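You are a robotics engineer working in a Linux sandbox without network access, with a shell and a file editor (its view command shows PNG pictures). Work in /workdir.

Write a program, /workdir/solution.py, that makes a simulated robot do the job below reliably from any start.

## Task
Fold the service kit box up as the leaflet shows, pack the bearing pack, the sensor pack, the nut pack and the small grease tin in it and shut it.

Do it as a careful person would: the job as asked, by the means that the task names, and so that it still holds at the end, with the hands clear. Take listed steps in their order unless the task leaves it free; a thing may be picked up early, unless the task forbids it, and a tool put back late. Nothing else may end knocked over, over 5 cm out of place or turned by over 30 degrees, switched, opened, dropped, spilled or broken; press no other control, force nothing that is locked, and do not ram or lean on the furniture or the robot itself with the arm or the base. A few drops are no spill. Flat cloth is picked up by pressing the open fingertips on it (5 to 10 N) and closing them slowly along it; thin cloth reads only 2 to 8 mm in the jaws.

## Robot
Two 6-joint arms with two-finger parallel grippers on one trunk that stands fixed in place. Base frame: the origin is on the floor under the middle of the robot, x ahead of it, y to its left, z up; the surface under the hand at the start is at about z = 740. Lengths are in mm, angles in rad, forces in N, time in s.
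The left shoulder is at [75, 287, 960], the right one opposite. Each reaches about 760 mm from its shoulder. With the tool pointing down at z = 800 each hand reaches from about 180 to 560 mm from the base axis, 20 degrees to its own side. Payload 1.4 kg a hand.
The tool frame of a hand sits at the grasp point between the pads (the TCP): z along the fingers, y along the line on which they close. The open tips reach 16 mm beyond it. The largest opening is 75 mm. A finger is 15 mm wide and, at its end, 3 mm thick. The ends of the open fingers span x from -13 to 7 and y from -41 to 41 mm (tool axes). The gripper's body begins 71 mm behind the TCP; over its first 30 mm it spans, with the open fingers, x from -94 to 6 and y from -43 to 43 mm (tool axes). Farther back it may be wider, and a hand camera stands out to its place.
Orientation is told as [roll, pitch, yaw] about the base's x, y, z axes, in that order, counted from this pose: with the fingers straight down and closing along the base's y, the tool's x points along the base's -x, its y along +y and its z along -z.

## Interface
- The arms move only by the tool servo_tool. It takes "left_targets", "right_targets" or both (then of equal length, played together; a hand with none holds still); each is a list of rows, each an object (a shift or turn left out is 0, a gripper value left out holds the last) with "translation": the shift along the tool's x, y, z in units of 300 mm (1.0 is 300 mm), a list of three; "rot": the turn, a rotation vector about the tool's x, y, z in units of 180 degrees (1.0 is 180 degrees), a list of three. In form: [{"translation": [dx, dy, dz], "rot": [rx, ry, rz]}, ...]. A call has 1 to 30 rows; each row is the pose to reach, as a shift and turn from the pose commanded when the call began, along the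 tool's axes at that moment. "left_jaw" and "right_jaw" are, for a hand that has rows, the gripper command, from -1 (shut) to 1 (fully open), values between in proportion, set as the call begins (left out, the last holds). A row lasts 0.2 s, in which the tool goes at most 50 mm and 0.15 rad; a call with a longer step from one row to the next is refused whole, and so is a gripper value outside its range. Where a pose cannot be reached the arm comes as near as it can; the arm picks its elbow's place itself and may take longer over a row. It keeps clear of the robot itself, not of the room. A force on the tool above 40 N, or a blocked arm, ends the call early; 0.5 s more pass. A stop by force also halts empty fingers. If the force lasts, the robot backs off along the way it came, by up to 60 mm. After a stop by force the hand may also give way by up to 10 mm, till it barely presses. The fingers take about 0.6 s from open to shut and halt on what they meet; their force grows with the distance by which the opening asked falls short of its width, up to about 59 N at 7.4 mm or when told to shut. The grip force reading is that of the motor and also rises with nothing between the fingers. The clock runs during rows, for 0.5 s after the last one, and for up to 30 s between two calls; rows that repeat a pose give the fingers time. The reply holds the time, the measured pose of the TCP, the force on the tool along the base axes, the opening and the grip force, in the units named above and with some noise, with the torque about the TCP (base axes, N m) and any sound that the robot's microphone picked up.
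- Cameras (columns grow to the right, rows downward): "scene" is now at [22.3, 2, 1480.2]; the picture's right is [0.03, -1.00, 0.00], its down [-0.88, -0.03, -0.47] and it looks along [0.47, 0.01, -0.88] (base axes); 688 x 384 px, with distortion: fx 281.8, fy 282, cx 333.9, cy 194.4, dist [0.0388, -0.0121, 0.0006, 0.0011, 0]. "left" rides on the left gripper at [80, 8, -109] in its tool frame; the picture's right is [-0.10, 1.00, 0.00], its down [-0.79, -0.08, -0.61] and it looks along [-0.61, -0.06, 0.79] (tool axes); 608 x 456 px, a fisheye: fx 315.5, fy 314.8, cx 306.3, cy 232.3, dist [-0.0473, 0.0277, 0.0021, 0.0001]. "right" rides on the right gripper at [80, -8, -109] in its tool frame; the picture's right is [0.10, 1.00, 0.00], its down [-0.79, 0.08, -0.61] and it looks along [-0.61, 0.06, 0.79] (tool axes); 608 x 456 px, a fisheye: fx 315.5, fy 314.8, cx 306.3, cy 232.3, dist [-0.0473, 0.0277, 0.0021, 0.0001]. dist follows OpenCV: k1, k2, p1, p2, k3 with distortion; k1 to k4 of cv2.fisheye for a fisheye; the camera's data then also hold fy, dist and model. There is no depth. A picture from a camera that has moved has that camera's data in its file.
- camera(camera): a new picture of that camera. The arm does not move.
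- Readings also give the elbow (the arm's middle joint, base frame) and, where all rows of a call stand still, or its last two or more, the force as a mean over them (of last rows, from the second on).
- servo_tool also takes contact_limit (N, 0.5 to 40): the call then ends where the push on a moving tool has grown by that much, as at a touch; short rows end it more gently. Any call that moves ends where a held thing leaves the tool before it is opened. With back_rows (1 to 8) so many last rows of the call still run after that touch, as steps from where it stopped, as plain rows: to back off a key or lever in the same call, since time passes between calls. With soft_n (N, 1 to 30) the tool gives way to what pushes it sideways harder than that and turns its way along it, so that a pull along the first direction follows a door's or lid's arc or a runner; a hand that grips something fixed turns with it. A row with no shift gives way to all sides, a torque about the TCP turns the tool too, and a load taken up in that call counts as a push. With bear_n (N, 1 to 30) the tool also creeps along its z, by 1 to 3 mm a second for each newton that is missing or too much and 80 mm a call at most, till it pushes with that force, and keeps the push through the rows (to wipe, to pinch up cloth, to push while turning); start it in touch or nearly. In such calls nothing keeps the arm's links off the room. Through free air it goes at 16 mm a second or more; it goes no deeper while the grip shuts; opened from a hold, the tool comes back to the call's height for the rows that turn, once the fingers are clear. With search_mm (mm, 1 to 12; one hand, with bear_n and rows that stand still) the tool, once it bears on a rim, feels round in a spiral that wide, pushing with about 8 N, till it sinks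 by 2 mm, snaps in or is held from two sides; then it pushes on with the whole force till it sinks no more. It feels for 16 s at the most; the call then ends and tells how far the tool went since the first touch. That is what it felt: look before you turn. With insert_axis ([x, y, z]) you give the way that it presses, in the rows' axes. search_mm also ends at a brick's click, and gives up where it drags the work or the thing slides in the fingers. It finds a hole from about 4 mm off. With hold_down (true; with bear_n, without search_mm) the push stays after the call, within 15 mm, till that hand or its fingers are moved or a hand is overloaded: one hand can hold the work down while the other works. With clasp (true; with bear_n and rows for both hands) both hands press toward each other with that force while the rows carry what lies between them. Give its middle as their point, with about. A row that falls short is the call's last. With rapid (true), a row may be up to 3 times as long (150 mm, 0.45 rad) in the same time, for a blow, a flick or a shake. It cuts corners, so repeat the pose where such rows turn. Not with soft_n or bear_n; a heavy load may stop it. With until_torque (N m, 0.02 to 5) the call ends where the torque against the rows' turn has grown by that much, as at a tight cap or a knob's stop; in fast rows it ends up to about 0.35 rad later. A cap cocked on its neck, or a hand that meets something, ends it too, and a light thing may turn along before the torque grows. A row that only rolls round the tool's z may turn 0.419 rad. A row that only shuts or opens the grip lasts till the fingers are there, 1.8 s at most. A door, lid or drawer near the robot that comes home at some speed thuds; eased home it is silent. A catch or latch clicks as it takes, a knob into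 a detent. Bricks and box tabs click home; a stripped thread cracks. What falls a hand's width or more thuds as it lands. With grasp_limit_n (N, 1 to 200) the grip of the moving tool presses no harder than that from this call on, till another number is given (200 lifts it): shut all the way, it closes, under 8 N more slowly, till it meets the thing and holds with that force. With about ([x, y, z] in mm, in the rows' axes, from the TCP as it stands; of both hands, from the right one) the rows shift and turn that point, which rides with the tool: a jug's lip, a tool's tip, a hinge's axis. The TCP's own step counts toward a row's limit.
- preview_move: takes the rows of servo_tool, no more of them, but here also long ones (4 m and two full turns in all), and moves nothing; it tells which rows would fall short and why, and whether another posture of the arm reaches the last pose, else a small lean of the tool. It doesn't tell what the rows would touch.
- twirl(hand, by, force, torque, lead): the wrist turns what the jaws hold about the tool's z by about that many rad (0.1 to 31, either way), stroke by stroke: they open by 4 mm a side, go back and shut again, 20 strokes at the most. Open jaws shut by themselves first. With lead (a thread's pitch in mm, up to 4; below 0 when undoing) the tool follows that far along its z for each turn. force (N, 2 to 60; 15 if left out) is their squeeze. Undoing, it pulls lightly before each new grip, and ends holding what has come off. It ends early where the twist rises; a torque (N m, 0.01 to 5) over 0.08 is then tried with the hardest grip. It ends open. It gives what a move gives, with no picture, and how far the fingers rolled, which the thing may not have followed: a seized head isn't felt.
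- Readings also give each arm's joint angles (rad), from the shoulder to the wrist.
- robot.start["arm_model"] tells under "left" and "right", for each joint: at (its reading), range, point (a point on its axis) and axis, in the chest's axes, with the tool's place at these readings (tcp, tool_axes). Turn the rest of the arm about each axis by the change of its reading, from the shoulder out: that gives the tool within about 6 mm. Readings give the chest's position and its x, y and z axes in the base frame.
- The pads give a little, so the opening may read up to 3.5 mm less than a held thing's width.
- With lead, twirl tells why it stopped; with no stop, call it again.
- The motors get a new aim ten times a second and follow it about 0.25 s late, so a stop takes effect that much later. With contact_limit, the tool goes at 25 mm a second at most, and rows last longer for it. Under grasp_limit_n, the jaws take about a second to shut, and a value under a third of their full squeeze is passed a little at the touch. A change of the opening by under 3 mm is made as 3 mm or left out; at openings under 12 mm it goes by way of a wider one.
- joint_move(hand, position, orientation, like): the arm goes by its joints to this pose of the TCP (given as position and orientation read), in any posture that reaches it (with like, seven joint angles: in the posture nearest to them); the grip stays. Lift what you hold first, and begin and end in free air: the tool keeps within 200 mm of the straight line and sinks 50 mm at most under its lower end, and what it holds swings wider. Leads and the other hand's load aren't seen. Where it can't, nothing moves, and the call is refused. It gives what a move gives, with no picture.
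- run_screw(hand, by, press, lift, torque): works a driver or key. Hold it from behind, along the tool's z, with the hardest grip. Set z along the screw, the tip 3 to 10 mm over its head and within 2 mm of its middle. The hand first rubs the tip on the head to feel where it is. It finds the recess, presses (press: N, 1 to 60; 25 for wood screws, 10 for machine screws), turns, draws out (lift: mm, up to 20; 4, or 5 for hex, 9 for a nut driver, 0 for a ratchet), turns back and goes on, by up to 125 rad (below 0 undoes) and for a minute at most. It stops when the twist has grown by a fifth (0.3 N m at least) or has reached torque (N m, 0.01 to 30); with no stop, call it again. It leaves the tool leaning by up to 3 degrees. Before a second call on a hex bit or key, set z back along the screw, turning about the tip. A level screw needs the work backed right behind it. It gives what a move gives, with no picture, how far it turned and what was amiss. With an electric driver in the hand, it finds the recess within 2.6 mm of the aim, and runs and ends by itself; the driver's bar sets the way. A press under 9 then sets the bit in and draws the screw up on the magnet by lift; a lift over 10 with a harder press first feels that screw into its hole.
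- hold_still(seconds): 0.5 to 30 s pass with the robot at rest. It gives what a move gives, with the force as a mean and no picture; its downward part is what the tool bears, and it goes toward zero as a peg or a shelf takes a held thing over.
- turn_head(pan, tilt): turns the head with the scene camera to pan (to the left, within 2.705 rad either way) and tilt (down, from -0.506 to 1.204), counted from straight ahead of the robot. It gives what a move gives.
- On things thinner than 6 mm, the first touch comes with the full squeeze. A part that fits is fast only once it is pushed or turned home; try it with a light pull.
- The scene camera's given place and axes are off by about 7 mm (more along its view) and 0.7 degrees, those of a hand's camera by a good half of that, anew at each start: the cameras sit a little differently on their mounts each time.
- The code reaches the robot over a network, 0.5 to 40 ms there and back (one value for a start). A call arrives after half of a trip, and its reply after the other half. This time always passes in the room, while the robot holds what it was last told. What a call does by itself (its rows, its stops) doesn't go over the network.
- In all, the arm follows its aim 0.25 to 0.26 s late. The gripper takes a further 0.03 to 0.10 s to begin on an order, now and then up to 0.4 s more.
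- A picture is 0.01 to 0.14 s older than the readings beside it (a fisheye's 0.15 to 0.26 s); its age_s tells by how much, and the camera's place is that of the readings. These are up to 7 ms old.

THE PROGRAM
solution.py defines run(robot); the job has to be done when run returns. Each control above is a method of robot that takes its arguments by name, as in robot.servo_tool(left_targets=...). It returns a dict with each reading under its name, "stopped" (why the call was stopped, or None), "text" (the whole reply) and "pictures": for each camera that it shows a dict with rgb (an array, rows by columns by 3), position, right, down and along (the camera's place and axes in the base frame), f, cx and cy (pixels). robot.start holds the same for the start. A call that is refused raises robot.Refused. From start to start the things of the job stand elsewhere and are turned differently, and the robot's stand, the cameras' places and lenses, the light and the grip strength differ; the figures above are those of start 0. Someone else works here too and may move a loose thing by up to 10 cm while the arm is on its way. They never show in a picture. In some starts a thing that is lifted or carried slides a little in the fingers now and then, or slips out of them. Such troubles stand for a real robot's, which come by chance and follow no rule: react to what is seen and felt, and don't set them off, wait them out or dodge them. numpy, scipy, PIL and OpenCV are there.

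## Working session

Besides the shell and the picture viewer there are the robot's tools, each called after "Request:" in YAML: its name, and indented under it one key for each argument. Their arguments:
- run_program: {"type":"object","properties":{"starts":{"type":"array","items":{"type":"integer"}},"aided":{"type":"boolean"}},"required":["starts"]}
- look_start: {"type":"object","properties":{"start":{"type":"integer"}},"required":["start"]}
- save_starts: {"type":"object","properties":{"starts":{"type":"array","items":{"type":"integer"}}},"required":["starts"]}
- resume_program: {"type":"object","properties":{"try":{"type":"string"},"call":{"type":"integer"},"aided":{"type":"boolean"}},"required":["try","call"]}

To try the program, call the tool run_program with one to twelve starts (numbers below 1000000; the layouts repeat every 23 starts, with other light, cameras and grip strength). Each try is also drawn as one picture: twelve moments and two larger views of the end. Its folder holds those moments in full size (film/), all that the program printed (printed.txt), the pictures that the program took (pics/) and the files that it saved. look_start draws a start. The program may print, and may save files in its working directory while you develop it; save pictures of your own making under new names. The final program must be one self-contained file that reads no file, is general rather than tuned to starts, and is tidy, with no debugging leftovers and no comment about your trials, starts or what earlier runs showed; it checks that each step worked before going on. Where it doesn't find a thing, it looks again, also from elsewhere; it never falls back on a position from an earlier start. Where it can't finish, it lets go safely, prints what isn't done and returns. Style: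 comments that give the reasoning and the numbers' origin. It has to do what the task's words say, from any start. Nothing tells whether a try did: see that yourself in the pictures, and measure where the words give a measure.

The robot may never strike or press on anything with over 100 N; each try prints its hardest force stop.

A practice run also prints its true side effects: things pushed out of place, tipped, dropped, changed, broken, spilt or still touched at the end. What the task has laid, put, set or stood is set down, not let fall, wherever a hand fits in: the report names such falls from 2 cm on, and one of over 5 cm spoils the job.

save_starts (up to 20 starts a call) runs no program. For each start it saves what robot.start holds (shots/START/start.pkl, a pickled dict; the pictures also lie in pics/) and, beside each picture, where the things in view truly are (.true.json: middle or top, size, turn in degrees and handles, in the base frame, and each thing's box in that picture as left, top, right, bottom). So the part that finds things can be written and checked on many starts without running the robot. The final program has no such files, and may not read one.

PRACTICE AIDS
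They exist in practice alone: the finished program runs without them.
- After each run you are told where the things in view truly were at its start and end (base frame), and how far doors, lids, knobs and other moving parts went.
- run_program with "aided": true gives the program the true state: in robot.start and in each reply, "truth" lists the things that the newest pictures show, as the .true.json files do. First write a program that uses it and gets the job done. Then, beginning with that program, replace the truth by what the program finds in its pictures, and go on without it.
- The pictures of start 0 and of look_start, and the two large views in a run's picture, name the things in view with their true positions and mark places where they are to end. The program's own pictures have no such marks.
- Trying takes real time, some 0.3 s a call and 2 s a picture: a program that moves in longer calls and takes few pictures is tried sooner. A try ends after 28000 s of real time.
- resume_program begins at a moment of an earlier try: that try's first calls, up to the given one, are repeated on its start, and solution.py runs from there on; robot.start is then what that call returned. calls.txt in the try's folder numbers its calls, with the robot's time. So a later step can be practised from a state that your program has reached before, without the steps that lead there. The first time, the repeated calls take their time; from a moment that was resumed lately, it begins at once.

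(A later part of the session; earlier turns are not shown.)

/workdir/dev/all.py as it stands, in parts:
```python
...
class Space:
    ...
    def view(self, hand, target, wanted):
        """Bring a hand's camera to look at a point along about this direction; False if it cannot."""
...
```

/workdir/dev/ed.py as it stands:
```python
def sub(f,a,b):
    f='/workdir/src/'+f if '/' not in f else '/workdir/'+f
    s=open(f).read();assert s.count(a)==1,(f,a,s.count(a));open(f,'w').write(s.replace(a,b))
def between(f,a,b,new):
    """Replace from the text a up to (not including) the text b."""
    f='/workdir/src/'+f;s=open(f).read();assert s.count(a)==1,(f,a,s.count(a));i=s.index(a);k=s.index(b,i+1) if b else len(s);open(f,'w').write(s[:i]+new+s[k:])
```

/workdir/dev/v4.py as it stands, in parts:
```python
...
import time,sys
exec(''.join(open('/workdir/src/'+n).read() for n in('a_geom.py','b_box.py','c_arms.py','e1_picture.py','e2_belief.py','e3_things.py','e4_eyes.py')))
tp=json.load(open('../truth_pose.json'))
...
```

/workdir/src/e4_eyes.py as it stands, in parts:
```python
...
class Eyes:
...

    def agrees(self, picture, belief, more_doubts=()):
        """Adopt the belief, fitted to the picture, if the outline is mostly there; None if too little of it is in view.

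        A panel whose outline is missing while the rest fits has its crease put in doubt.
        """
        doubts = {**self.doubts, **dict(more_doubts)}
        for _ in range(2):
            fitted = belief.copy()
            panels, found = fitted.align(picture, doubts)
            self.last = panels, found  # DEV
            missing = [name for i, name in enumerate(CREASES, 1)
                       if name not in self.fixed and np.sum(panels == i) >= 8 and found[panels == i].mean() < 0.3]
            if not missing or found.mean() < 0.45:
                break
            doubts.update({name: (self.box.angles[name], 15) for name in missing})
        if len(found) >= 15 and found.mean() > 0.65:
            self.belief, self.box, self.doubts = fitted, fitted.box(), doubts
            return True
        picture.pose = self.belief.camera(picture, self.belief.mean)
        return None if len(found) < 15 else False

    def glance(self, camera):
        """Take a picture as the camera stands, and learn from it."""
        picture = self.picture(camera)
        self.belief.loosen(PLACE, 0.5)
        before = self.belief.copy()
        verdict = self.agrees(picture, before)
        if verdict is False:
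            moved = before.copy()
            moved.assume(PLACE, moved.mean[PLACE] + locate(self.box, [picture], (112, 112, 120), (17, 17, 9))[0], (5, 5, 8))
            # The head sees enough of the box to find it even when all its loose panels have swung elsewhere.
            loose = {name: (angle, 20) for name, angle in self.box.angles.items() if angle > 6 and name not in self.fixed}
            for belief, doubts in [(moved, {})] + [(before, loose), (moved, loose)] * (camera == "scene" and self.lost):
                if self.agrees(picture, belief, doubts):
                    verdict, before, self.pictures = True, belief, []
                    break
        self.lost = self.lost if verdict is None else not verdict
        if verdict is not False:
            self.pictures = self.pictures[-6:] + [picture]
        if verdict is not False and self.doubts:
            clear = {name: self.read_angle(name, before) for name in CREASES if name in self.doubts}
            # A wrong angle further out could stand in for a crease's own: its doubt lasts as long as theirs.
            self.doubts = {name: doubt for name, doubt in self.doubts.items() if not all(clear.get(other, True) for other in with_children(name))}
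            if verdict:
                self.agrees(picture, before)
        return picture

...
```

View /workdir/pics/m.png

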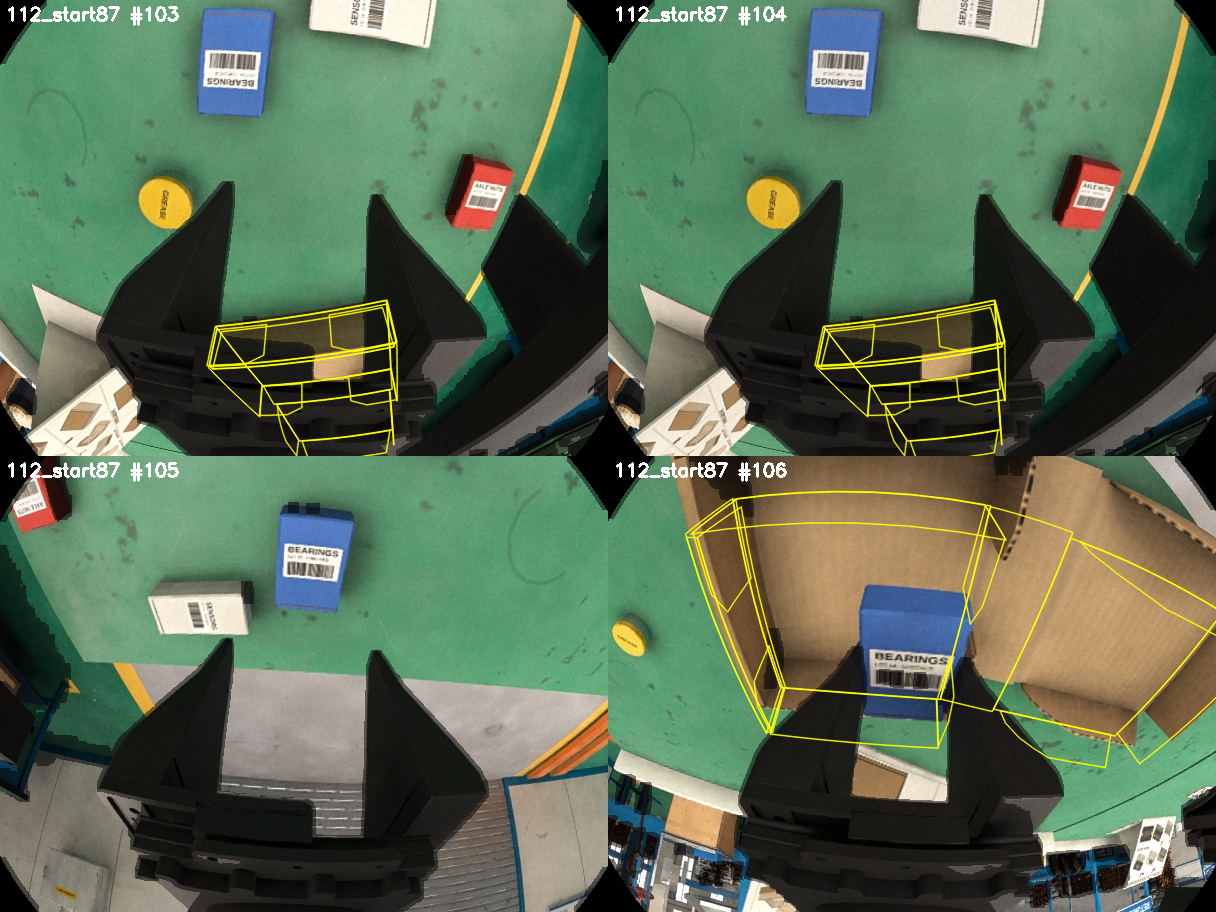

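```bash
cd /workdir/dev && cat > _e.py <<'E'
from ed import *
sub('e4_eyes.py','def agrees(self, picture, belief, more_doubts=()):','def agrees(self, picture, belief, more_doubts=(), least=15):')
sub('e4_eyes.py','if the outline is mostly there; None if too little of it is in view.','if the outline is mostly there; None if under `least` points are in view.')
sub('e4_eyes.py','if len(found) >= 15 and found.mean() > 0.65:','if len(found) >= least and found.mean() > 0.65:')
sub('e4_eyes.py','return None if len(found) < 15 else False','return None if len(found) < least else False')
sub('e4_eyes.py','''                if self.agrees(picture, belief, doubts):
''','''                # A short piece of outline fits in many places.
                if self.agrees(picture, belief, doubts, 50):
''')
E
python3 _e.py; cd ..; cat src/b_box.py src/f_fold.py
```

```text
# ---------------------------------------------------------------- the box
# The blank, measured in pictures of it. Its frame: origin under the middle of the floor, y toward the lid.
# Names end in + or - for the two halves. Each panel: parent, a point of its crease, the way it runs
# from the crease when flat, and its convex outline.

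CARD = 3.0
MIDDLE = np.array([0, 51.0, 0])    # of the blank's area


def blank():
    def both(*half):
        return list(half) + [(-x, y) for x, y in half[::-1]]

    panels = {
        "floor": (None, (0, 0), (1, 0), both((91.5, -76.6), (91.5, 76.7))),
        "front": ("floor", (0, -76.6), (0, -1), both((92, -127.55), (92, -76.6))),
        "top": ("front", (0, -127.55), (0, -1), both((89, -134.4), (90, -127.55))),
        "inner": ("top", (0, -134.4), (0, -1), both((86.5, -182.7), (89, -134.4))),
        "back": ("floor", (0, 76.7), (0, 1), both((91, 76.7), (91, 127.4))),
        "lid": ("back", (0, 127.4), (0, 1), both((87, 127.4), (87, 270.4))),
        "flap": ("lid", (0, 270.4), (0, 1), both((82, 270.4), (70, 313.4))),
    }
    for end, s in (("+", 1), ("-", -1)):
        def half(*points):
            return [(s * x, y) for x, y in points[::s]]

        panels["side" + end] = ("floor", (s * 91.5, 0), (s, 0),
                                half((91.5, -73.2), (142.9, -73.2), (142.9, 73.2), (91.5, 73.2)))
        panels["front ear" + end] = ("side" + end, (s * 117, -73.2), (0, -1),
                                     half((93.5, -131.8), (131.5, -131.8), (141, -112), (141, -73.2), (93.5, -73.2)))
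        panels["back ear" + end] = ("side" + end, (s * 117, 73.2), (0, 1),
                                    half((93.5, 73.2), (141, 73.2), (141, 112), (131.5, 131.8), (93.5, 131.8)))
        panels["wing" + end] = ("lid", (s * 87, 199), (s, 0),
                                half((87, 134), (100.5, 139.5), (114, 153), (123, 168), (129.6, 182), (129.6, 248),
                                     (87, 264.3)))
    return panels


class Panel:
    def __init__(self, parent, point, way, outline):
        self.parent = parent
        # The crease's frame: x along the flat panel, z toward the inside of the box; folding turns x toward z.
        self.crease = frame((*point, CARD / 2), axes(UP, (*way, 0)))
        self.outline = np.array(outline, float)
        sides = np.roll(self.outline, -1, 0) - self.outline
        self.normals = sides[:, ::-1] * (1, -1) / np.linalg.norm(sides, axis=1)[:, None]
        self.offsets = (self.normals * self.outline).sum(1)
        self.length = ((self.outline - point) @ way).max()


PANELS = {name: Panel(*data) for name, data in blank().items()}
CREASES = [name for name in PANELS if name != "floor"]
SIDES = ("side-", "side+")
NORMALS = np.array([np.resize(panel.normals, (7, 2)).T for panel in PANELS.values()])
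OFFSETS = np.array([np.resize(panel.offsets, (1, 7)) for panel in PANELS.values()])
# Each panel as a solid: the planes (a, b, c, d) of its rims and faces; inside it, ax + by + cz + d is below 0.
PLANES = np.array([np.vstack([np.column_stack([normals.T, np.zeros(7), -offsets[0]]), (0, 0, -1, 0), (0, 0, 1, -CARD)]).T
                   for normals, offsets in zip(NORMALS, OFFSETS)])


def among(names):
    return np.array([name in names for name in PANELS])


def with_children(name):
    return [name] + [other for child in CREASES if PANELS[child].parent == name for other in with_children(child)]


def panel_frames(base, angles):
    """For each panel, the motion that takes its points in the flat blank to their place."""
    frames = {"floor": base}
    for name in CREASES:
        panel = PANELS[name]
        fold = frame(R=ry(-np.radians(angles[name])))
        frames[name] = frames[panel.parent] @ panel.crease @ fold @ inverse(panel.crease)
    return frames


class Shape:
    """The box in one pose and state of folding."""

    def __init__(self, base, angles):
        self.base, self.angles = base, dict(angles)
        self.frames = panel_frames(base, angles)
        self.backward = np.array([inverse(self.frames[name]) for name in PANELS])

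    def but(self, angles=(), base=None):
        return Shape(self.base if base is None else base, {**self.angles, **dict(angles)})

    def crease(self, name, along=0.0, fold=0.0):
        panel = PANELS[name]
        return self.frames[panel.parent] @ panel.crease @ frame((0, along, 0), ry(-np.radians(fold)))

    def corners(self, name):
        outline = PANELS[name].outline
        return apply(self.frames[name], np.column_stack([outline, np.full(len(outline), CARD / 2)]))

    def lies_flat(self, name):
        return self.frames[name][2, 2] > cos(7) and self.corners(name)[:, 2].max() < TABLE + 20

    def gaps(self, balls):
        """From each panel (rows, in the order of PANELS) to each ball (columns)."""
        p = balls[:, :3] @ self.backward[:, :3, :3].transpose(0, 2, 1) + self.backward[:, None, :3, 3]
        beside = np.maximum((p[..., :2] @ NORMALS - OFFSETS).max(2), 0)
        return np.hypot(beside, p[..., 2] - CARD / 2) - balls[:, 3] - CARD / 2

    def hits(self, origin, rays, names=PANELS):
        """How far each ray (columns) goes till it meets each of these panels (rows); infinite where it misses."""
        chosen = among(names)
        back, planes = self.backward[chosen], PLANES[chosen]
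        room = -(back @ np.append(origin, 1))[:, None] @ planes
        rate = rays.astype(np.float32) @ (back[:, :3, :3].transpose(0, 2, 1) @ planes[:, :3]).astype(np.float32)
        way = room.astype(np.float32) / (rate + 1e-12)
        enter, leave = np.where(rate < 0, way, 0).max(2), np.where(rate < 0, np.inf, way).min(2)
        return np.where(enter < leave, enter, np.inf)


# ---------------------------------------------------------------- the ways to fold

TORQUE = 1.25                      # N mm that a mm of crease resists with while it is being folded
SET = 0.58                         # the share of a fold that stays once it has been held for some seconds

# The creases' angles once the inner wall's tabs have clicked into the floor.
LOCKED = {"front": (90, 0), "top": (79, 0), "inner": (101, 0), **{name + end: (90, 0) for name in ("side", "front ear") for end in "+-"}}

# Where a hand may hold the blank down: panel, cost (the nearer to the floor the better), place in the flat blank.
FLOOR_SPOTS = [("floor", 0, (x, y)) for y in (-35, 35) for x in (0, -50, 50)]
HOLDING_SPOTS = FLOOR_SPOTS + [(name, cost, (x, y)) for name, cost, y in (("front", 2, -102), ("back", 2, 102), ("inner", 6, -158), ("lid", 6, 170))
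                               for x in (0, -50, 50)]
LID_SPOTS = [("lid", cost, (x, y)) for cost, y in ((0, 190), (3, 160)) for x in (0, -40, 40)]


def extent(name, far):
    """From where to where a panel's outline runs along its crease, so far from it."""
    panel = PANELS[name]
    p = apply(inverse(panel.crease), np.column_stack([panel.outline, np.zeros(len(panel.outline))]))
    return np.sort(p[abs(p[:, 0] - far) < 0.5, 1])


def edge_spots(name):
    """Places along a crease at which the panel has its full length, with their cost."""
    ends = extent(name, PANELS[name].length)
    return [(5 * abs(share), ends.mean() + share * np.ptp(ends)) for share in (0, -0.32, 0.32)]


def across(elevation, sign, lean=0):
    """In a crease's frame: fingers that point at the crease from this elevation and close across it."""
    return axes((-cos(elevation), 0, -sin(elevation)), (0, sign, 0)) @ ry(np.radians(lean))


def against(key, way, box, names, opening=0):
    """Shift a key along `way` to where its fingers just touch these panels, coming from that way."""
    balls = place_balls(key.pose, hand_balls("left", opening)[:2 * len(FINGER)])
    shift = 60.0
    for _ in range(12):
        gap = box.gaps(balls + np.append(way * shift, 0))[among(names)].min()
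        shift -= gap
        if gap < 0.3 or shift < -10:
            break
    return key.shifted(way * shift)


def flank_slope(R, outward):
    """By how many degrees the flank of the shut fingers that faces against `outward` looks upward."""
    near, far = (turn(frame(R=R), [(x, y, z) for x in (6, back) for y in (-thick, thick)]) for z, thick, back in ((16, 3, -6), (0, 5.3, -18)))
    run = (far @ outward).min() - (near @ outward).min()
    return np.degrees(np.arctan2(run, 16 * -R[2, 2]))


def polar(radius, angle):
    """A vector in a crease's frame."""
    return np.array([radius * cos(angle), 0, radius * sin(angle)])


def stages(start, end, step):
    return np.linspace(start, end, int(abs(end - start) / step) + 2)


def push(box, name, along, R, effort=1.0, finger=0.0):
    """Fingers that push a panel round a level crease: by its edge while it is low, later on its face."""
    C, family = box.crease(name, along), [name] if name.startswith("side") else with_children(name)
    ahead = [other for other in family if other in (name, "inner") or box.angles[other] < 50]
    corners = apply(inverse(C), np.vstack([box.corners(other) for other in ahead])) * (1, 0, 1)
    edge = turn(C, corners[np.linalg.norm(corners, axis=1).argmax()])
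    span, out = np.linalg.norm(edge), unit(edge)
    normal, level = np.cross(C[:3, 1], out), np.cross(C[:3, 1], UP)
    rise = np.degrees(np.arctan2(out[2], out @ level)) % 360
    # A wing is so short that the fingers would jam on its edge if they were led deeper than they first touch it.
    overlap, steep = (9, 75) if name.startswith("wing") else (17, 60)
    face = np.clip((rise - steep) / 30, 0, 1)
    radius = span - face * np.clip(0.3 * span, 17, 45)
    tip = C[:3, 3] + radius * out + (1 - face) * overlap * R[:, 2]
    # A fingertip that drags on the table would wedge: it keeps 7 mm above it, if the edge is high enough.
    tip[2] = max(tip[2], TABLE + np.clip(C[2, 3] + edge[2] - TABLE - 9, 3.5, 7))
    if finger:
        # Open fingers lean only so far that the rear one keeps off the table as well.
        most = np.arcsin(np.clip((tip[2] - TABLE - 7) / abs(2 * finger), 0, 1))
        R = C[:3, :3] @ ry(min(most - np.arcsin(abs(R[2, 1])), 0)) @ C[:3, :3].T @ R
    key = against(key_at(np.eye(4), tip, R, (0, finger, TIP)), level if rise < 90 else normal, box, family, 2 * abs(finger))
    # Friction lifts the edge only while the fingers also push toward the crease.
    slant = np.clip(rise + flank_slope(R, level) + 15, 28, 90)
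    lift = TORQUE * np.ptp(extent(name, 0)) / ((radius + span) / 2)          # the fingers slide inward only half as far as they are led
    # Panels with a second crease would buckle there under the full push.
    inward = {"front": 3, "back": 1.5}.get(name, 6)
    force = -effort * lift * normal - (1 - face) * max(lift * cos(slant) / sin(slant), inward * cos(rise)) * out
    # Once the panel lags by some 6 degrees, the next steps' force would only jam the fingers on its edge, or make them
    # slide down its face and lose their leverage.
    return Step(key.pushing(force), 2 * abs(finger), box, with_children(name) + ["table"], speed=25 if span < 120 else 45,
                steer=(-normal, face * out) if effort else None, slack=span * sin(6))


def push_plan(box, name, top, along, R, finger=0.0):
    start = box.angles[name]
    steps = [push(box.but({name: angle}), name, along, R, float(angle > start), finger) for angle in stages(start, top, 10 if name.startswith("wing") else 15)]
    beside = Step(steps[0].key.shifted(17 * box.crease(name)[:3, 0]), steps[0].opening, box, ["table"], exact=True)
    touch = Step(steps[0].key.pushing((0, 0, 0)), steps[0].opening, box, steps[0].touching, speed=25)
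    return [drawn_out(beside, 50), beside, touch] + steps


class Work:
    """An operation on the box.

    Its options are pairs of a cost and the arguments of one way to plan it. `places` are where the box may be
    put for it, the best first: y and yaw (degrees) at which the arms' reach and joint limits allow it.
    """
    spots = HOLDING_SPOTS
    locked = seated = False        # what no picture shows: a work sets them when it has heard or felt it

    def __init__(self, name, places=()):
        self.name, self.places = name, places

    def __str__(self):
        return f"{type(self).__name__.lower()} of the {self.name}"

    def holds(self, eyes, box, steps, hand):
        """The options of the hand that holds the box down meanwhile, and the steps that it has to leave room for."""
        boxes = [step.box for step in steps[::max(len(steps) // 3, 1)] + steps[-1:]]
        return [(cost + extra, (spot, R, boxes)) for name, extra, spot in self.spots
                if all(later.lies_flat(name) for later in boxes) and on_map(eyes.from_edge, apply(box.base, [(*spot, 0)]))[0] > 20
                for cost, R in leanings(np.eye(4), (0.5, SIGN[hand], 0), 30)], steps

    def hold_plan(self, box, spot, R, boxes):
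        """Shut fingertips pressing on a panel that lies on the table."""
        key = key_at(box.base, (*spot, CARD + 1), box.base[:3, :3].T @ R, force=(0, 0, -20))
        flat = [name for name in PANELS if boxes[0].lies_flat(name)] + ["table"]
        return ([Step(key.shifted(-65 * R[:, 2]), 0, box)] + [Step(key.shifted(z * UP), 0, box, flat) for z in (6, 2, -2)] +
                [Step(key.pushing((0, 0, -10)), 0, box, flat, weighs=True)] + [Step(key, 0, later, flat) for later in boxes])

    def act(self, space, hand, steps):
        return space.perform(hand, steps)


class Pinch(Work):
    """Lift a panel that lies flat: one fingertip presses beside its crease, the other pinches its edge."""
    spots = None

    def length(self):
        return PANELS[self.name].length + (PANELS["inner"].length if self.name == "top" else 0)

    def options(self, eyes, box):
        options = []
        for cost, along in edge_spots(self.name):
            crease, edge, beyond = on_map(eyes.from_edge, apply(box.crease(self.name, along), [(x, 0, 0) for x in (-5, self.length(), self.length() + 12)]))
            # The outer fingertip must not catch on the table's edge: it stands on the table, or the card overhangs.
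            risk = 6 * max(12 - max(beyond, -edge), 0)
            options += [(cost + risk + abs(lean) + (38 - top) * 1.5, (along, sign, lean, top)) for sign in (1, -1)
                        for lean in (0, -15, 15, -30, 30) for top in (38, 33, 28, 23) if crease > 10]
        return options

    def plan(self, box, along, sign, lean, top):
        name = self.name
        C, start = box.crease(name, along), box.angles[name] + (box.angles["inner"] if name == "top" else 0)
        corner = -6 * np.sign(lean)
        lead = max(start, 0) + 4.5           # by this the panel is ahead of the line between the fingertips
        span = self.length() * cos(lead)
        weight = 26 if start < 8 else 20
        touching = ["table", PANELS[name].parent] + with_children(name)

        def step(z, tilt, opening, press=0, inward=0.0, **manner):
            inward *= np.clip((35 - tilt) / 20, 0, 1) * (1 if start < 8 else 0.6)
            key = key_at(C, (-5, 0, z), across(90 + tilt, sign, lean), (corner, -sign * opening / 2, TIP), (-inward * press, 0, -press))
< truncated lines 284-456 >
...t is held down well away from its front.
    spots = [("floor", cost, (x, y)) for cost, y in ((0, 25), (4, -10)) for x in (0, -45)]

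    def options(self, eyes, box):
        return [(70 - top + (slip - 15) / 4 + inward / 3, (top, slip, inward)) for top, slip, inward in product((70, 60, 50), (15, 35), (0, 18))]

    def plan(self, box, top, slip, inward):
        start, wing = box.angles["back"], "wing+"          # the far wing leaves the other hand more room

        def step(angle, opening, pull=0, **manner):
            share = (angle - start) / (top - start)
            shape = box.but({"back": angle, wing: box.angles[wing] + share * inward})
            # The card may swivel between the pads; 51 degrees is as far as the camera lets the fingers lean over the lid.
            R = across(0, 1, slip * (1 - share) - 51)
            key = key_at(shape.crease(wing, -12, shape.angles[wing]), (30, 0, 0), R, (-3, 0, TIP - 10))
            # Drawn away from its hinge as well, the lid stays in line with the wall.
            return Step(key.pushing(turn(shape.crease("lid"), (pull / 3, 0, pull))), opening, shape, [wing], **manner)

        steps = [step(start, 30, exact=True), step(start, 3, grip=30)] + [step(angle, 3, 4, grip=30, spin=15) for angle in stages(start, top, 15)[1:]]
        steps[-1].exact, steps[-1].hold = True, 12
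        steps += [step(angle, 3, grip=30, spin=15) for angle in stages(top, SET * top, 15)[1:]] + [step(SET * top, 26)]
        return [drawn_out(steps[0], 50)] + steps + [drawn_out(steps[-1], 55)]

    def outcome(self, box):
        return {"back": (28, 15), "lid": (box.angles["lid"], 12)}


class Bend(Work):
    """Fingers that hold the flap by its faces and turn it; the lid leans back as far as the wrist needs."""

    def options(self, eyes, box):
        return [((118 - top) * 2 + (50 - low) / 4 + abs(lean) / 3 + abs(along - 30) / 10, (top, low, along * sign, sign, lean))
                for top in (118, 110) for low in (45, 30, 15, 2) for along in (30, 0, 50) for sign in (1, -1) for lean in (0, -15, 15, -30)]

    def plan(self, box, top, low, along, sign, lean):
        back, start = box.angles["back"], box.angles["flap"]

        def step(share, angle, opening, **manner):
            shape = box.but({"back": back + share * min(low - back, 0), "flap": angle})
            key = key_at(shape.crease("flap", along, angle), (14, 0, 0), across(0, sign, lean))
            return Step(key, opening, shape, ["flap", "lid"], **manner)

        steps = [step(0, start, 30)] + [step(share, start + share * (top - start), 3, grip=45) for share in np.linspace(0, 1, 6)]
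        steps[-1].hold = 12
        steps += [step(0.6, SET * top, 3, grip=45), step(0.6, SET * top, 26)]
        return [drawn_out(steps[0], 50)] + steps + [drawn_out(steps[-1], 50)]

    def outcome(self, box):
        return {"back": (box.angles["back"] - 7, 6), "flap": (67, 15)}


def way_to(box, goal, share=1.0):
    """The box on its way to a place. It turns with its long lid on the robot's side, away from the leaflet."""
    start, end = (np.array([*T[:2, 3], (np.arctan2(T[1, 0], T[0, 0]) + np.pi / 2) % (2 * np.pi) - np.pi / 2]) for T in (box.base, goal))
    count = int(share * np.linalg.norm((end - start) * (1, 1, 200)) / 40) + 2
    return [box.but(base=on_table(*place)) for place in np.linspace(start, start + share * (end - start), count)]


class Drag(Work):
    """Fingers that take a standing wall by its faces and slide the box to a place, or a part of the way."""
    spots = None

    def __init__(self, goal):
        super().__init__("box")
        self.goal = goal

    def options(self, eyes, box):
        return [(60 * (1 - share) + abs(lean) / 3 + abs(along) / 15, (name, along, sign, lean, share))
                for name in SIDES if box.angles[name] > 55 for along in (0, -40, 40) for sign in (1, -1)
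                for lean in (0, -15, 15, -30, 30) for share in (1, 0.6, 0.3)]

    def plan(self, box, name, along, sign, lean, share):
        # Leant inward a little, a loose wall keeps the floor on the table.
        angle = box.angles[name]
        held = np.clip(90, angle, angle + 5)

        def step(shape, angle, opening, lift=0, **manner):
            key = key_at(shape.crease(name, along, angle), (PANELS[name].length - 22, 0, 0), across(0, sign, lean))
            return Step(key.shifted(lift * UP), opening, shape, [name], **manner)

        way = way_to(box, self.goal, share)
        steps = [step(box, angle, 34), step(box, angle, 3, grip=25)] + [step(shape, held, 3, 2, grip=25, spin=20) for shape in way]
        steps += [step(way[-1], angle, 3, grip=25, spin=20, exact=True), step(way[-1], angle, 26)]
        return [drawn_out(steps[0], 50)] + steps + [drawn_out(steps[-1], 50)]

    def outcome(self, box):
        return {}


class Slide(Drag):
    """Shut fingertips that trail on the table push the flat blank, by its rim, one stroke toward a place."""
    STROKE = 35
    # Spots on the rim: panel, place in the flat blank, and the way into the card.
    RIM = [(name, (s * x, y, 0), (-s, 0, 0)) for end, s in (("+", 1), ("-", -1))
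           for name, x, y in (("side" + end, 143, -40), ("side" + end, 143, 50), ("wing" + end, 130, 215), ("inner", 88, -160), ("flap", 76, 292))]
    RIM += [("inner", (0, -183, 0), (0, 1, 0)), ("flap", (-50, 313, 0), (0, -1, 0)), ("flap", (50, 313, 0), (0, -1, 0))]

    def pushed(self, box, spot, way):
        """The blank after a stroke: it slides and turns as if all its friction acted 140 mm from its middle."""
        lever = np.cross(UP, spot - MIDDLE) / 140
        shift = np.linalg.solve(np.eye(3) + np.outer(lever, lever), self.STROKE * way)
        return box.but(base=box.base @ frame(MIDDLE + shift, rz(lever @ shift / 140)) @ frame(-MIDDLE))

    def options(self, eyes, box):
        options = []
        for name, spot, way in self.RIM:
            spot, way = np.array(spot, float), np.array(way, float)
            shapes = box, self.pushed(box, spot, way)
            # Up to 0.35 rad, its turn matters little.
            before, after = (shift + 200 * max(angle - 0.35, 0) for shift, angle in (separation(shape.base, self.goal) for shape in shapes))
            if (after < before - 6 and box.lies_flat(name) and eyes.spares_leaflet(shapes)
                    and on_map(eyes.from_edge, apply(box.base, [spot - 16 * way, spot + self.STROKE * way])).min() > 12):
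                options += [(self.STROKE + after - before + cost, (spot, way, R)) for cost, R in leanings(np.eye(4), -way, 15)
                            if R[:, 2] @ way < 0.01 and R[2, 2] < -0.8 and flank_slope(R, -way) > -28]
        return options

    def plan(self, box, spot, way, R):
        later, touching = self.pushed(box, spot, way), ["table"] + [name for name in PANELS if box.lies_flat(name)]

        def step(far, height, force=(0, 0, 0), **manner):
            return Step(key_at(box.base, spot + far * way + height * UP, R, force=force), 0, later if far > 0 else box, touching, **manner)

        # The fingertips' flank is 4 mm from their middle. Their rubber drags with as much as presses on it.
        steps = [step(-16, 50), step(-16, 12, exact=True), step(-16, 0, -4 * UP, speed=15)]
        steps += [step(far, 0, 1.8 * way - 3 * UP, speed=15, steer=(turn(box.base, way), np.zeros(3))) for far in stages(-14, self.STROKE - 4, 10)]
        return steps + [step(self.STROKE - 14, 0), step(self.STROKE - 14, 50)]

    def act(self, space, hand, steps):
        if not space.perform(hand, steps[:3]):
            return False
        # The touch tells the table's height, so that the fingertips can go on lightly.
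        rise = -space.arms.lag(hand)[2]
        for step in steps[3:]:
            step.key = step.key.shifted(rise * UP).pushing(step.key.force)
        return space.perform(hand, steps[3:])


class Shut(Work):
    """Open fingers: the leading one pushes the lid over, and the other comes to stand behind the back wall."""
    LATE = 8                       # so many of its last steps come after the other hand has left the front wall
    tucked = False

    def options(self, eyes, box):
        return [(abs(lean) / 3, (sign, lean)) for sign in (1, -1) for lean in (0, -12, 12, -24, 24)]

    def plan(self, box, sign, lean):
        upright, half, corner = box.but({"back": 90}), 35, -6 * np.sign(lean)
        # The rear fingertip comes to stay 2 mm behind the wall and 18 mm under the hinge.
        C, behind = box.crease("back"), apply(upright.crease("lid"), (-18, 0, -CARD / 2 - 2))

        def tilted(tilt):
            return C[:3, :3] @ across(90 - tilt, sign, lean)

        def step(angle, tilt=None, press=0.0):
            shape = upright.but({"lid": angle, "flap": box.angles["flap"] if angle < 66 else 100})
            lid = shape.crease("lid", fold=angle)
            point, radius = (corner, -sign * half, TIP), 55
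            if tilt is None:
                rear = apply(inverse(lid), behind)
                radius = rear[0] + np.sqrt(4 * half ** 2 - (rear[2] + CARD / 2) ** 2)
                tilt = 90 - angle + np.degrees(np.arcsin((rear[2] + CARD / 2) / (2 * half)))
            key = key_at(np.eye(4), apply(lid, (radius, 0, -CARD / 2)), tilted(tilt), point, press * lid[:3, 2])
            return Step(key, 2 * half, shape, ["lid", "back"], speed=35, exact=not press)

        def astride(back):
            share = (back - box.angles["back"]) / (91 - box.angles["back"])
            shape = box.but({"back": back, "lid": box.angles["lid"] + 9 * share})
            lid = shape.crease("lid", fold=shape.angles["lid"])
            key = key_at(np.eye(4), apply(lid, (14, 0, -CARD / 2)), tilted(54), (corner, -sign * 14, TIP), 4.5 * share * unit(lid[:3, 2] - C[:3, 0]))
            return Step(key, 28, shape, ["back", "lid"], speed=25)

        if box.angles["lid"] < 45:
            steps = push_plan(box, "back", 90, 0, tilted(32), -sign * half)
            steps += [push(upright.but({"lid": max(box.angles["lid"], 15)}), "lid", 0, tilted(32), 1.0, -sign * half), step(30, 32), step(45, 36)]
        else:
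            # A lid that has sprung open again keeps most of its fold, and would shut too early under such a push. So
            # the fingers push astride its hinge; they must not slide there, or their friction lifts the box.
            steps = [astride(back) for back in stages(box.angles["back"], 90, 12)]
            beside = Step(steps[0].key.shifted(17 * C[:3, 0]), 28, box, exact=True)
            steps = [drawn_out(beside, 50), beside] + steps
            for opening, force in ((28, 5), (50, 5), (70, 3)):
                key = key_at(np.eye(4), behind + 3 * UP, tilted(54), (corner, sign * opening / 2, TIP), -force * C[:3, 0])
                steps.append(Step(key, opening, upright, ["back", "lid"], speed=25))
        steps += [step(58), step(69), step(73), step(77), step(83), step(90), step(90, press=8), step(90)]
        return steps + [drawn_out(steps[-1], 100)]

    def holds(self, eyes, box, steps, hand):
        steps = steps[:-self.LATE][-3:]
        return [(abs(lean) / 2 + abs(along) / 10 + abs(elevation - 42), (along, sign, lean, elevation, [step.box for step in steps[1:]]))
                for along in (0, -30, 30) for sign in (1, -1) for lean in (0, -15, 15) for elevation in (42, 35)], steps

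    def hold_plan(self, box, along, sign, lean, elevation, boxes):
        """Slightly open fingers astride the front wall's upper edge: one presses on its top, one backs its face."""
        C, touching, half = box.crease("front", along), with_children("front"), 5
        key = key_at(C, (2 - 2 * half * sin(elevation), 0, 53), across(elevation, sign, lean), (-6 * np.sign(lean), -sign * half, TIP))
        beside, above = (Step(key.shifted(turn(C, shift)), 2 * half, box, touching, speed=25) for shift in ((10, 0, 4), (0, 0, 3)))
        return [drawn_out(beside, 45), beside, above] + [Step(key.pushing((0, 0, -12)), 2 * half, later, touching, speed=25) for later in boxes]

    def tuck_plan(self, box, along, sign, lean):
        """Shut fingertips on the flap's face draw the lid down, and bend the flap in before it meets the front wall."""
        back, start = box.angles["back"], box.angles["flap"]
        high = 180 - back - box.angles["lid"]

        def step(slope, angle, dip, radius=30):
            shape = box.but({"back": 89, "lid": 91 - slope, "flap": angle}) if angle > start else box
            F = shape.crease("flap", along, angle)
            R = box.crease("front")[:3, :3] @ across(dip, sign, lean)
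            key = against(key_at(np.eye(4), apply(F, (radius, 0, 0)), R), -F[:3, 2], shape, ["flap"])
            return Step(key, 0, shape, ["flap", "lid"] + with_children("front"), speed=20, exact=True)

        steps = [step(high, start, 42), step(high, 85, 38), step(high, 104, 34), step(21, 104, 34), step(17, 104, 34), step(13, 102, 34, 27)]
        away = Step(steps[-1].key.shifted(turn(box.base, (0, -22, 6))), 0, steps[-1].box, ["flap"])
        return [drawn_out(steps[0], 50), drawn_out(steps[0], 10)] + steps + [away, drawn_out(away, 50)]

    def act(self, space, hand, steps):
        arms, eyes, other = space.arms, space.eyes, OTHER[hand]
        early, late = steps[:-self.LATE], steps[-self.LATE:]
        if not space.perform(hand, early):
            return False
        space.withdraw(other)
        eyes.expect({"back": (90, 2), "lid": (59, 4), "flap": (eyes.box.angles["flap"], 4)})
        space.confirm(other, steps[0].box.base)
        options = [(abs(lean) / 2 + abs(along) / 10, (along, sign, lean)) for along in (0, -20, 20) for sign in (1, -1) for lean in (0, -15, 15)]
        choice = space.choose(other, options, partial(self.tuck_plan, eyes.box), space.swept(hand, early[-1:] + late[:3]))
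        if choice is None:
            raise Trouble("the flap cannot be reached")
        tuck = space.approach(other, self.tuck_plan, choice[1])
        space.perform(other, tuck[:5])
        for lid, finger in zip(late[:3], tuck[5:8]):
            arms.move(20, **{hand: lid.key, other: finger.key})
            arms.settle(hand)
            arms.settle(other)
            eyes.note("in", other)  # DEV
        space.perform(hand, late[3:4])
        space.perform(other, tuck[-2:])
        eyes.expect({"back": (88, 2), "lid": (85, 4), "flap": (90, 20)})
        eyes.glance(other)
        space.withdraw(other, 40)
        space.confirm(other, steps[0].box.base)
        # Outside the wall the flap would have sprung back to under 70 degrees.
        self.tucked = eyes.box.angles["flap"] > 73
        if not self.tucked:
            raise Trouble("the flap has missed the box")
        return space.perform(hand, late[4:])

    def outcome(self, box):
        if not self.tucked:
            return {"back": (54, 15), "lid": (50, 20), "flap": (68, 10)}
        return {"back": (88, 3), "lid": (92, 12), "flap": (88, 3)}
```

```bash
cd /workdir && sh dev/mk.sh 112_start85 699 && python3 -c "import ast;ast.parse(open('solution.py').read())" && cat dev/mk.sh
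```

```text
# mk.sh [run call] : builds solution.py, with the state of that run at that call for resuming
cd /workdir; cat src/a_*.py src/b_*.py src/c_*.py src/d_*.py src/e[1-4]_*.py src/f_fold.py src/f2_carry.py src/g_job.py > dev/all.py; cat dev/all.py dev/probe.py dev/exp.py > solution.py
if [ -n "$1" ]; then python3 -c "
import base64,zlib
print('STATE =',base64.b64encode(zlib.compress(open('runs/$1/state_$2.pkl','rb').read())))" >> solution.py; fi
python3 -m pyflakes solution.py 2>/dev/null | head
```

Request:
resume_program:
  try: "112_start85"
  call: 699
  aided: true

```text
start 85: the program ran to its end; ended at 1761 s after 175 calls; force stops 0; side effects: none; picture: runs/113_start85/film.png
truly, at the start (base frame, mm): service kit box middle [425.0, 211.0, 741.0], turned -14.0 degrees; bearing pack middle [505.0, -7.0, 749.0], turned -131.0 degrees; service kit box inside top [426.0, 213.0, 743.0], turned -14.0 degrees; sensor pack middle [410.0, -41.0, 749.0], turned 94.0 degrees; nut pack middle [402.0, -110.0, 749.0], turned -57.0 degrees; small grease tin middle [707.0, -70.0, 749.0], turned 0.0 degrees; service kit box left side middle [311.0, 239.0, 741.0], turned to -0.0 degrees (shut 90.0, open 0.0); service kit box left front ear middle [287.0, 139.0, 741.0], turned to -0.0 degrees (shut 90.0, open 0.0); service kit box left back ear middle [335.0, 337.0, 741.0], turned to 0.0 degrees (shut 90.0, open 0.0); service kit box front wall middle [401.0, 112.0, 741.0], turned to -0.0 degrees (shut 90.0, open 0.0); service kit box back wall middle [449.0, 311.0, 741.0], turned to -0.0 degrees (shut 90.0, open 0.0); service kit box wall top middle [395.0, 84.0, 741.0], turned to -0.0 degrees (shut 90.0, open 0.0); service kit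 box inner wall middle [388.0, 56.0, 741.0], turned to -0.0 degrees (shut 90.0, open 0.0); service kit box right side middle [539.0, 184.0, 741.0], turned to 0.0 degrees (shut 90.0, open 0.0); service kit box left lid wing middle [369.0, 433.0, 741.0], turned to 0.0 degrees (shut 90.0, open 0.0); service kit box right front ear middle [515.0, 84.0, 741.0], turned to -0.0 degrees (shut 90.0, open 0.0)
truly, at the end (base frame, mm): service kit box middle [406.0, 49.0, 741.0], turned -11.0 degrees; service kit box inside top [406.0, 50.0, 743.0], turned -11.0 degrees; service kit box left back ear middle [357.0, 133.0, 767.0], turned to 89.4 degrees (shut 90.0, open 0.0); service kit box back wall middle [420.0, 125.0, 767.0], turned to 87.6 degrees (shut 90.0, open 0.0)
truly, parts that move: service kit box left side turns from 90 (shut) to 0 (open) degrees: -0 at the start, -0 to 140.5 on the way, 89.6 at the end; service kit box left front ear turns from 90 (shut) to 0 (open) degrees: -0 at the start, -9.1 to 149.3 on the way, 89.6 at the end; service kit box left back ear turns from 90 (shut) to 0 (open) degrees: 0 at the start, -9.4 to 150.5 on the way, 89.4 at the end; service kit box front wall turns from 90 (shut) to 0 (open) degrees: -0 at the start, -1.2 to 90.5 on the way, 89.4 at the end; service kit box back wall turns from 90 (shut) to 0 (open) degrees: -0 at the start, -1.2 to 90.5 on the way, 87.6 at the end; service kit box wall top turns from 90 (shut) to 0 (open) degrees: -0 at the start, -0.2 to 89.8 on the way, 88.4 at the end; service kit box inner wall turns from 90 (shut) to 0 (open) degrees: -0 at the start, -0 to 121.5 on the way, 90.8 at the end; service kit box right side turns from 90 (shut) to 0 (open) degrees: 0 at the start, 0 to 139.3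 on the way, 89.6 at the end
DONE
end call 874 1761s real 248s cpu 8s
```

```bash
cd /workdir && echo 'STOP_AT = None' > dev/exp.py && sh dev/mk.sh && cp -r src keep/src_114
```

```text
(no output)
```

Request:
run_program:
  starts: [100,101,102,103,104,105,106,107,108,109,110,111]

```text
start 100: the program ran to its end; ended at 318 s after 167 calls; force stops 1, the hardest at 40 N; side effects: none; picture: runs/114_start100/film.png
truly, at the start (base frame, mm): service kit box middle [390.0, 288.0, 741.0], turned 15.0 degrees; bearing pack middle [553.0, -95.0, 749.0], turned 145.0 degrees; service kit box inside top [389.0, 289.0, 743.0], turned 15.0 degrees; sensor pack middle [418.0, 27.0, 749.0], turned 167.0 degrees; nut pack middle [289.0, -71.0, 749.0], turned -87.0 degrees; small grease tin middle [235.0, 88.0, 749.0], turned 178.0 degrees; service kit box left side middle [276.0, 258.0, 741.0], turned to 0.0 degrees (shut 90.0, open 0.0); service kit box left front ear middle [302.0, 159.0, 741.0], turned to -0.0 degrees (shut 90.0, open 0.0); service kit box front wall middle [416.0, 189.0, 741.0], turned to -0.0 degrees (shut 90.0, open 0.0); service kit box wall top middle [423.0, 161.0, 741.0], turned to -0.0 degrees (shut 90.0, open 0.0); service kit box left back ear middle [251.0, 356.0, 741.0], turned to 0.0 degrees (shut 90.0, open 0.0); service kit box inner wall middle [430.0, 133.0, 741.0], turned to -0.0 degrees (shut 90.0, open 0.0); service kit box back wall middle [364.0, 386.0, 741.0], turned to -0.0 degrees (shut 90.0, open 0.0); service kit box right side middle [503.0, 317.0, 741.0], turned to 0.0 degrees (shut 90.0, open 0.0); service kit box right front ear middle [529.0, 218.0, 741.0], turned to -0.0 degrees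 (shut 90.0, open 0.0); service kit box left lid wing middle [236.0, 457.0, 741.0], turned to 0.0 degrees (shut 90.0, open 0.0)
truly, at the end (base frame, mm): service kit box middle [399.0, 289.0, 742.0], turned 15.0 degrees; bearing pack middle [509.0, -183.0, 749.0], turned 90.0 degrees; service kit box inside top [399.0, 291.0, 743.0], turned 15.0 degrees; sensor pack middle [405.0, -223.0, 749.0], turned 90.0 degrees; nut pack middle [288.0, -225.0, 749.0], turned 0.0 degrees; small grease tin middle [235.0, 88.0, 749.0], turned 178.0 degrees; service kit box lid middle [349.0, 482.0, 741.0], turned to 0.0 degrees (shut 90.0, open 0.0); service kit box left back ear middle [280.0, 363.0, 767.0], turned to -6.3 degrees (shut 90.0, open 0.0); service kit box left lid wing middle [245.0, 458.0, 742.0], turned to 0.0 degrees (shut 90.0, open 0.0); service kit box lid flap middle [325.0, 572.0, 742.0], turned to 0.0 degrees (shut 90.0, open 0.0); service kit box back wall middle [373.0, 388.0, 741.0], turned to 0.0 degrees (shut 90.0, open 0.0); service kit box right lid wing middle [451.0, 512.0, 742.0], turned to 0.0 degrees (shut 90.0, open 0.0); service kit box right back ear middle [487.0, 417.0, 742.0], turned to 0.0 degrees (shut 90.0, open 0.0); service kit box left side middle [309.0, 266.0, 767.0], turned to 85.8 degrees (shut 90.0, open 0.0); service kit box right side middle [513.0, 319.0, 742.0], turned to 0.0 degrees (shut 90.0, open 0.0); service kit box left front ear middle [332.0, 166.0, 767.0], turned to -6.1 degrees (shut 90.0, open 0.0)
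truly, parts that move: service kit box left side turns from 90 (shut) to 0 (open) degrees: 0 at the start, 0 to 144.7 on the way, 85.8 at the end; service kit box left front ear turns from 90 (shut) to 0 (open) degrees: -0 at the start, -18.8 to -0 on the way, -6.1 at the end; service kit box front wall turns from 90 (shut) to 0 (open) degrees: -0 at the start, -0.4 to 0.2 on the way, -0 at the end; service kit box wall top turns from 90 (shut) to 0 (open) degrees: -0 at the start, -0.1 to 0.1 on the way, -0.1 at the end; service kit box left back ear turns from 90 (shut) to 0 (open) degrees: 0 at the start, -19.1 to 0 on the way, -6.3 at the end; service kit box inner wall turns from 90 (shut) to 0 (open) degrees: -0 at the start, -0 to 0.3 on the way, 0.1 at the end; service kit box back wall turns from 90 (shut) to 0 (open) degrees: -0 at the start, -0.1 to -0 on the way, 0 at the end; service kit box right side turns from 90 (shut) to 0 (open) degrees: 0 at the start, 0 to 0 on the way, 0 at the end
FAILED Defeat('the reaching for the small grease tin has not worked') 
end call 167 318s real 337s cpu 46s

start 101: the program ran to its end; ended at 1575 s after 818 calls; force stops 0; side effects: none; picture: runs/114_start101/film.png
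truly, at the start (base frame, mm): service kit box middle [445.0, 126.0, 741.0], turned 10.0 degrees; bearing pack middle [375.0, -242.0, 749.0], turned 27.0 degrees; service kit box inside top [444.0, 128.0, 743.0], turned 10.0 degrees; sensor pack middle [473.0, -209.0, 749.0], turned -4.0 degrees; nut pack middle [573.0, -173.0, 749.0], turned 33.0 degrees; small grease tin middle [635.0, -318.0, 749.0], turned -124.0 degrees; service kit box left side middle [329.0, 107.0, 741.0], turned to 0.0 degrees (shut 90.0, open 0.0); service kit box left front ear middle [346.0, 6.0, 741.0], turned to -0.0 degrees (shut 90.0, open 0.0); service kit box left back ear middle [312.0, 207.0, 741.0], turned to 0.0 degrees (shut 90.0, open 0.0); service kit box front wall middle [462.0, 26.0, 741.0], turned to -0.0 degrees (shut 90.0, open 0.0); service kit box back wall middle [428.0, 227.0, 741.0], turned to -0.0 degrees (shut 90.0, open 0.0); service kit box wall top middle [466.0, -3.0, 741.0], turned to -0.0 degrees (shut 90.0, open 0.0); service kit box left lid wing middle [306.0, 308.0, 741.0], turned to 0.0 degrees (shut 90.0, open 0.0); service kit box inner wall middle [471.0, -31.0, 741.0], turned to -0.0 degrees (shut 90.0, open 0.0); service kit box lid middle [412.0, 323.0, 741.0], turned to 0.0 degrees (shut 90.0, open 0.0); service kit box right side middle [560.0, 146.0, 741.0], turned to 0.0 degrees (shut 90.0, open 0.0)
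truly, at the end (base frame, mm): service kit box middle [410.0, 26.0, 741.0], turned 9.0 degrees; service kit box inside top [409.0, 27.0, 743.0], turned 9.0 degrees; service kit box back wall middle [398.0, 102.0, 767.0], turned to 87.6 degrees (shut 90.0, open 0.0); service kit box left back ear middle [336.0, 89.0, 767.0], turned to 89.4 degrees (shut 90.0, open 0.0)
truly, parts that move: service kit box left side turns from 90 (shut) to 0 (open) degrees: 0 at the start, 0 to 141 on the way, 89.5 at the end; service kit box left front ear turns from 90 (shut) to 0 (open) degrees: -0 at the start, -10 to 149.4 on the way, 89.6 at the end; service kit box left back ear turns from 90 (shut) to 0 (open) degrees: 0 at the start, -10.3 to 150 on the way, 89.4 at the end; service kit box front wall turns from 90 (shut) to 0 (open) degrees: -0 at the start, -0 to 92.3 on the way, 89.4 at the end; service kit box back wall turns from 90 (shut) to 0 (open) degrees: -0 at the start, -0.9 to 90.5 on the way, 87.6 at the end; service kit box wall top turns from 90 (shut) to 0 (open) degrees: -0 at the start, -0.2 to 89.1 on the way, 87.9 at the end; service kit box left lid wing turns from 90 (shut) to 0 (open) degrees: 0 at the start, 0 to 158.3 on the way, 93.8 at the end; service kit box inner wall turns from 90 (shut) to 0 (open) degrees: -0 at the start, -0 to 122 on the way, 91.3 at the end
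DONE
end call 818 1575s real 1800s cpu 145s

start 102: the program ran to its end; ended at 1906 s after 1050 calls; force stops 0; side effects: none; picture: runs/114_start102/film.png
truly, at the start (base frame, mm): service kit box middle [504.0, 282.0, 741.0], turned 2.0 degrees; bearing pack middle [522.0, -9.0, 749.0], turned 102.0 degrees; service kit box inside top [504.0, 284.0, 743.0], turned 2.0 degrees; sensor pack middle [513.0, -180.0, 749.0], turned 59.0 degrees; nut pack middle [393.0, -145.0, 749.0], turned -73.0 degrees; small grease tin middle [435.0, -71.0, 749.0], turned -180.0 degrees; service kit box left front ear middle [391.0, 176.0, 741.0], turned to -0.0 degrees (shut 90.0, open 0.0); service kit box left side middle [387.0, 278.0, 741.0], turned to 0.0 degrees (shut 90.0, open 0.0); service kit box front wall middle [508.0, 180.0, 741.0], turned to -0.0 degrees (shut 90.0, open 0.0); service kit box wall top middle [509.0, 151.0, 741.0], turned to -0.0 degrees (shut 90.0, open 0.0); service kit box inner wall middle [510.0, 123.0, 741.0], turned to -0.0 degrees (shut 90.0, open 0.0); service kit box left back ear middle [384.0, 380.0, 741.0], turned to 0.0 degrees (shut 90.0, open 0.0); service kit box back wall middle [501.0, 385.0, 741.0], turned to -0.0 degrees (shut 90.0, open 0.0); service kit box right front ear middle [625.0, 184.0, 741.0], turned to -0.0 degrees (shut 90.0, open 0.0); service kit box right side middle [621.0, 287.0, 741.0], turned to 0.0 degrees (shut 90.0, open 0.0); service kit box left lid wing middle [390.0, 481.0, 741.0], turned to 0.0 degrees (shut 90.0, open 0.0)
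truly, at the end (base frame, mm): service kit box middle [444.0, -43.0, 741.0], turned -10.0 degrees; service kit box inside top [444.0, -42.0, 743.0], turned -10.0 degrees; service kit box wall top middle [431.0, -116.0, 793.0], turned to 86.9 degrees (shut 90.0, open 0.0); service kit box front wall middle [430.0, -119.0, 767.0], turned to 89.4 degrees (shut 90.0, open 0.0); service kit box inner wall middle [432.0, -112.0, 768.0], turned to 92.3 degrees (shut 90.0, open 0.0); service kit box lid flap middle [433.0, -108.0, 772.0], turned to 87.5 degrees (shut 90.0, open 0.0)
truly, parts that move: service kit box left front ear turns from 90 (shut) to 0 (open) degrees: -0 at the start, -15 to 149.1 on the way, 89.8 at the end; service kit box left side turns from 90 (shut) to 0 (open) degrees: 0 at the start, 0 to 143.3 on the way, 89.6 at the end; service kit box front wall turns from 90 (shut) to 0 (open) degrees: -0 at the start, -1.2 to 90.5 on the way, 89.4 at the end; service kit box wall top turns from 90 (shut) to 0 (open) degrees: -0 at the start, -0.2 to 88.6 on the way, 86.9 at the end; service kit box inner wall turns from 90 (shut) to 0 (open) degrees: -0 at the start, -0 to 131.2 on the way, 92.3 at the end; service kit box left back ear turns from 90 (shut) to 0 (open) degrees: 0 at the start, -15.4 to 149.8 on the way, 89.4 at the end; service kit box back wall turns from 90 (shut) to 0 (open) degrees: -0 at the start, -1.2 to 90.6 on the way, 87.5 at the end; service kit box right front ear turns from 90 (shut) to 0 (open) degrees: -0 at the start, -2.7 to 149.7 on the way, 89.6 at the end
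DONE
end call 1050 1906s real 2070s cpu 117s

start 103: the program ran to its end; ended at 1624 s after 823 calls; force stops 0; side effects: none; picture: runs/114_start103/film.png
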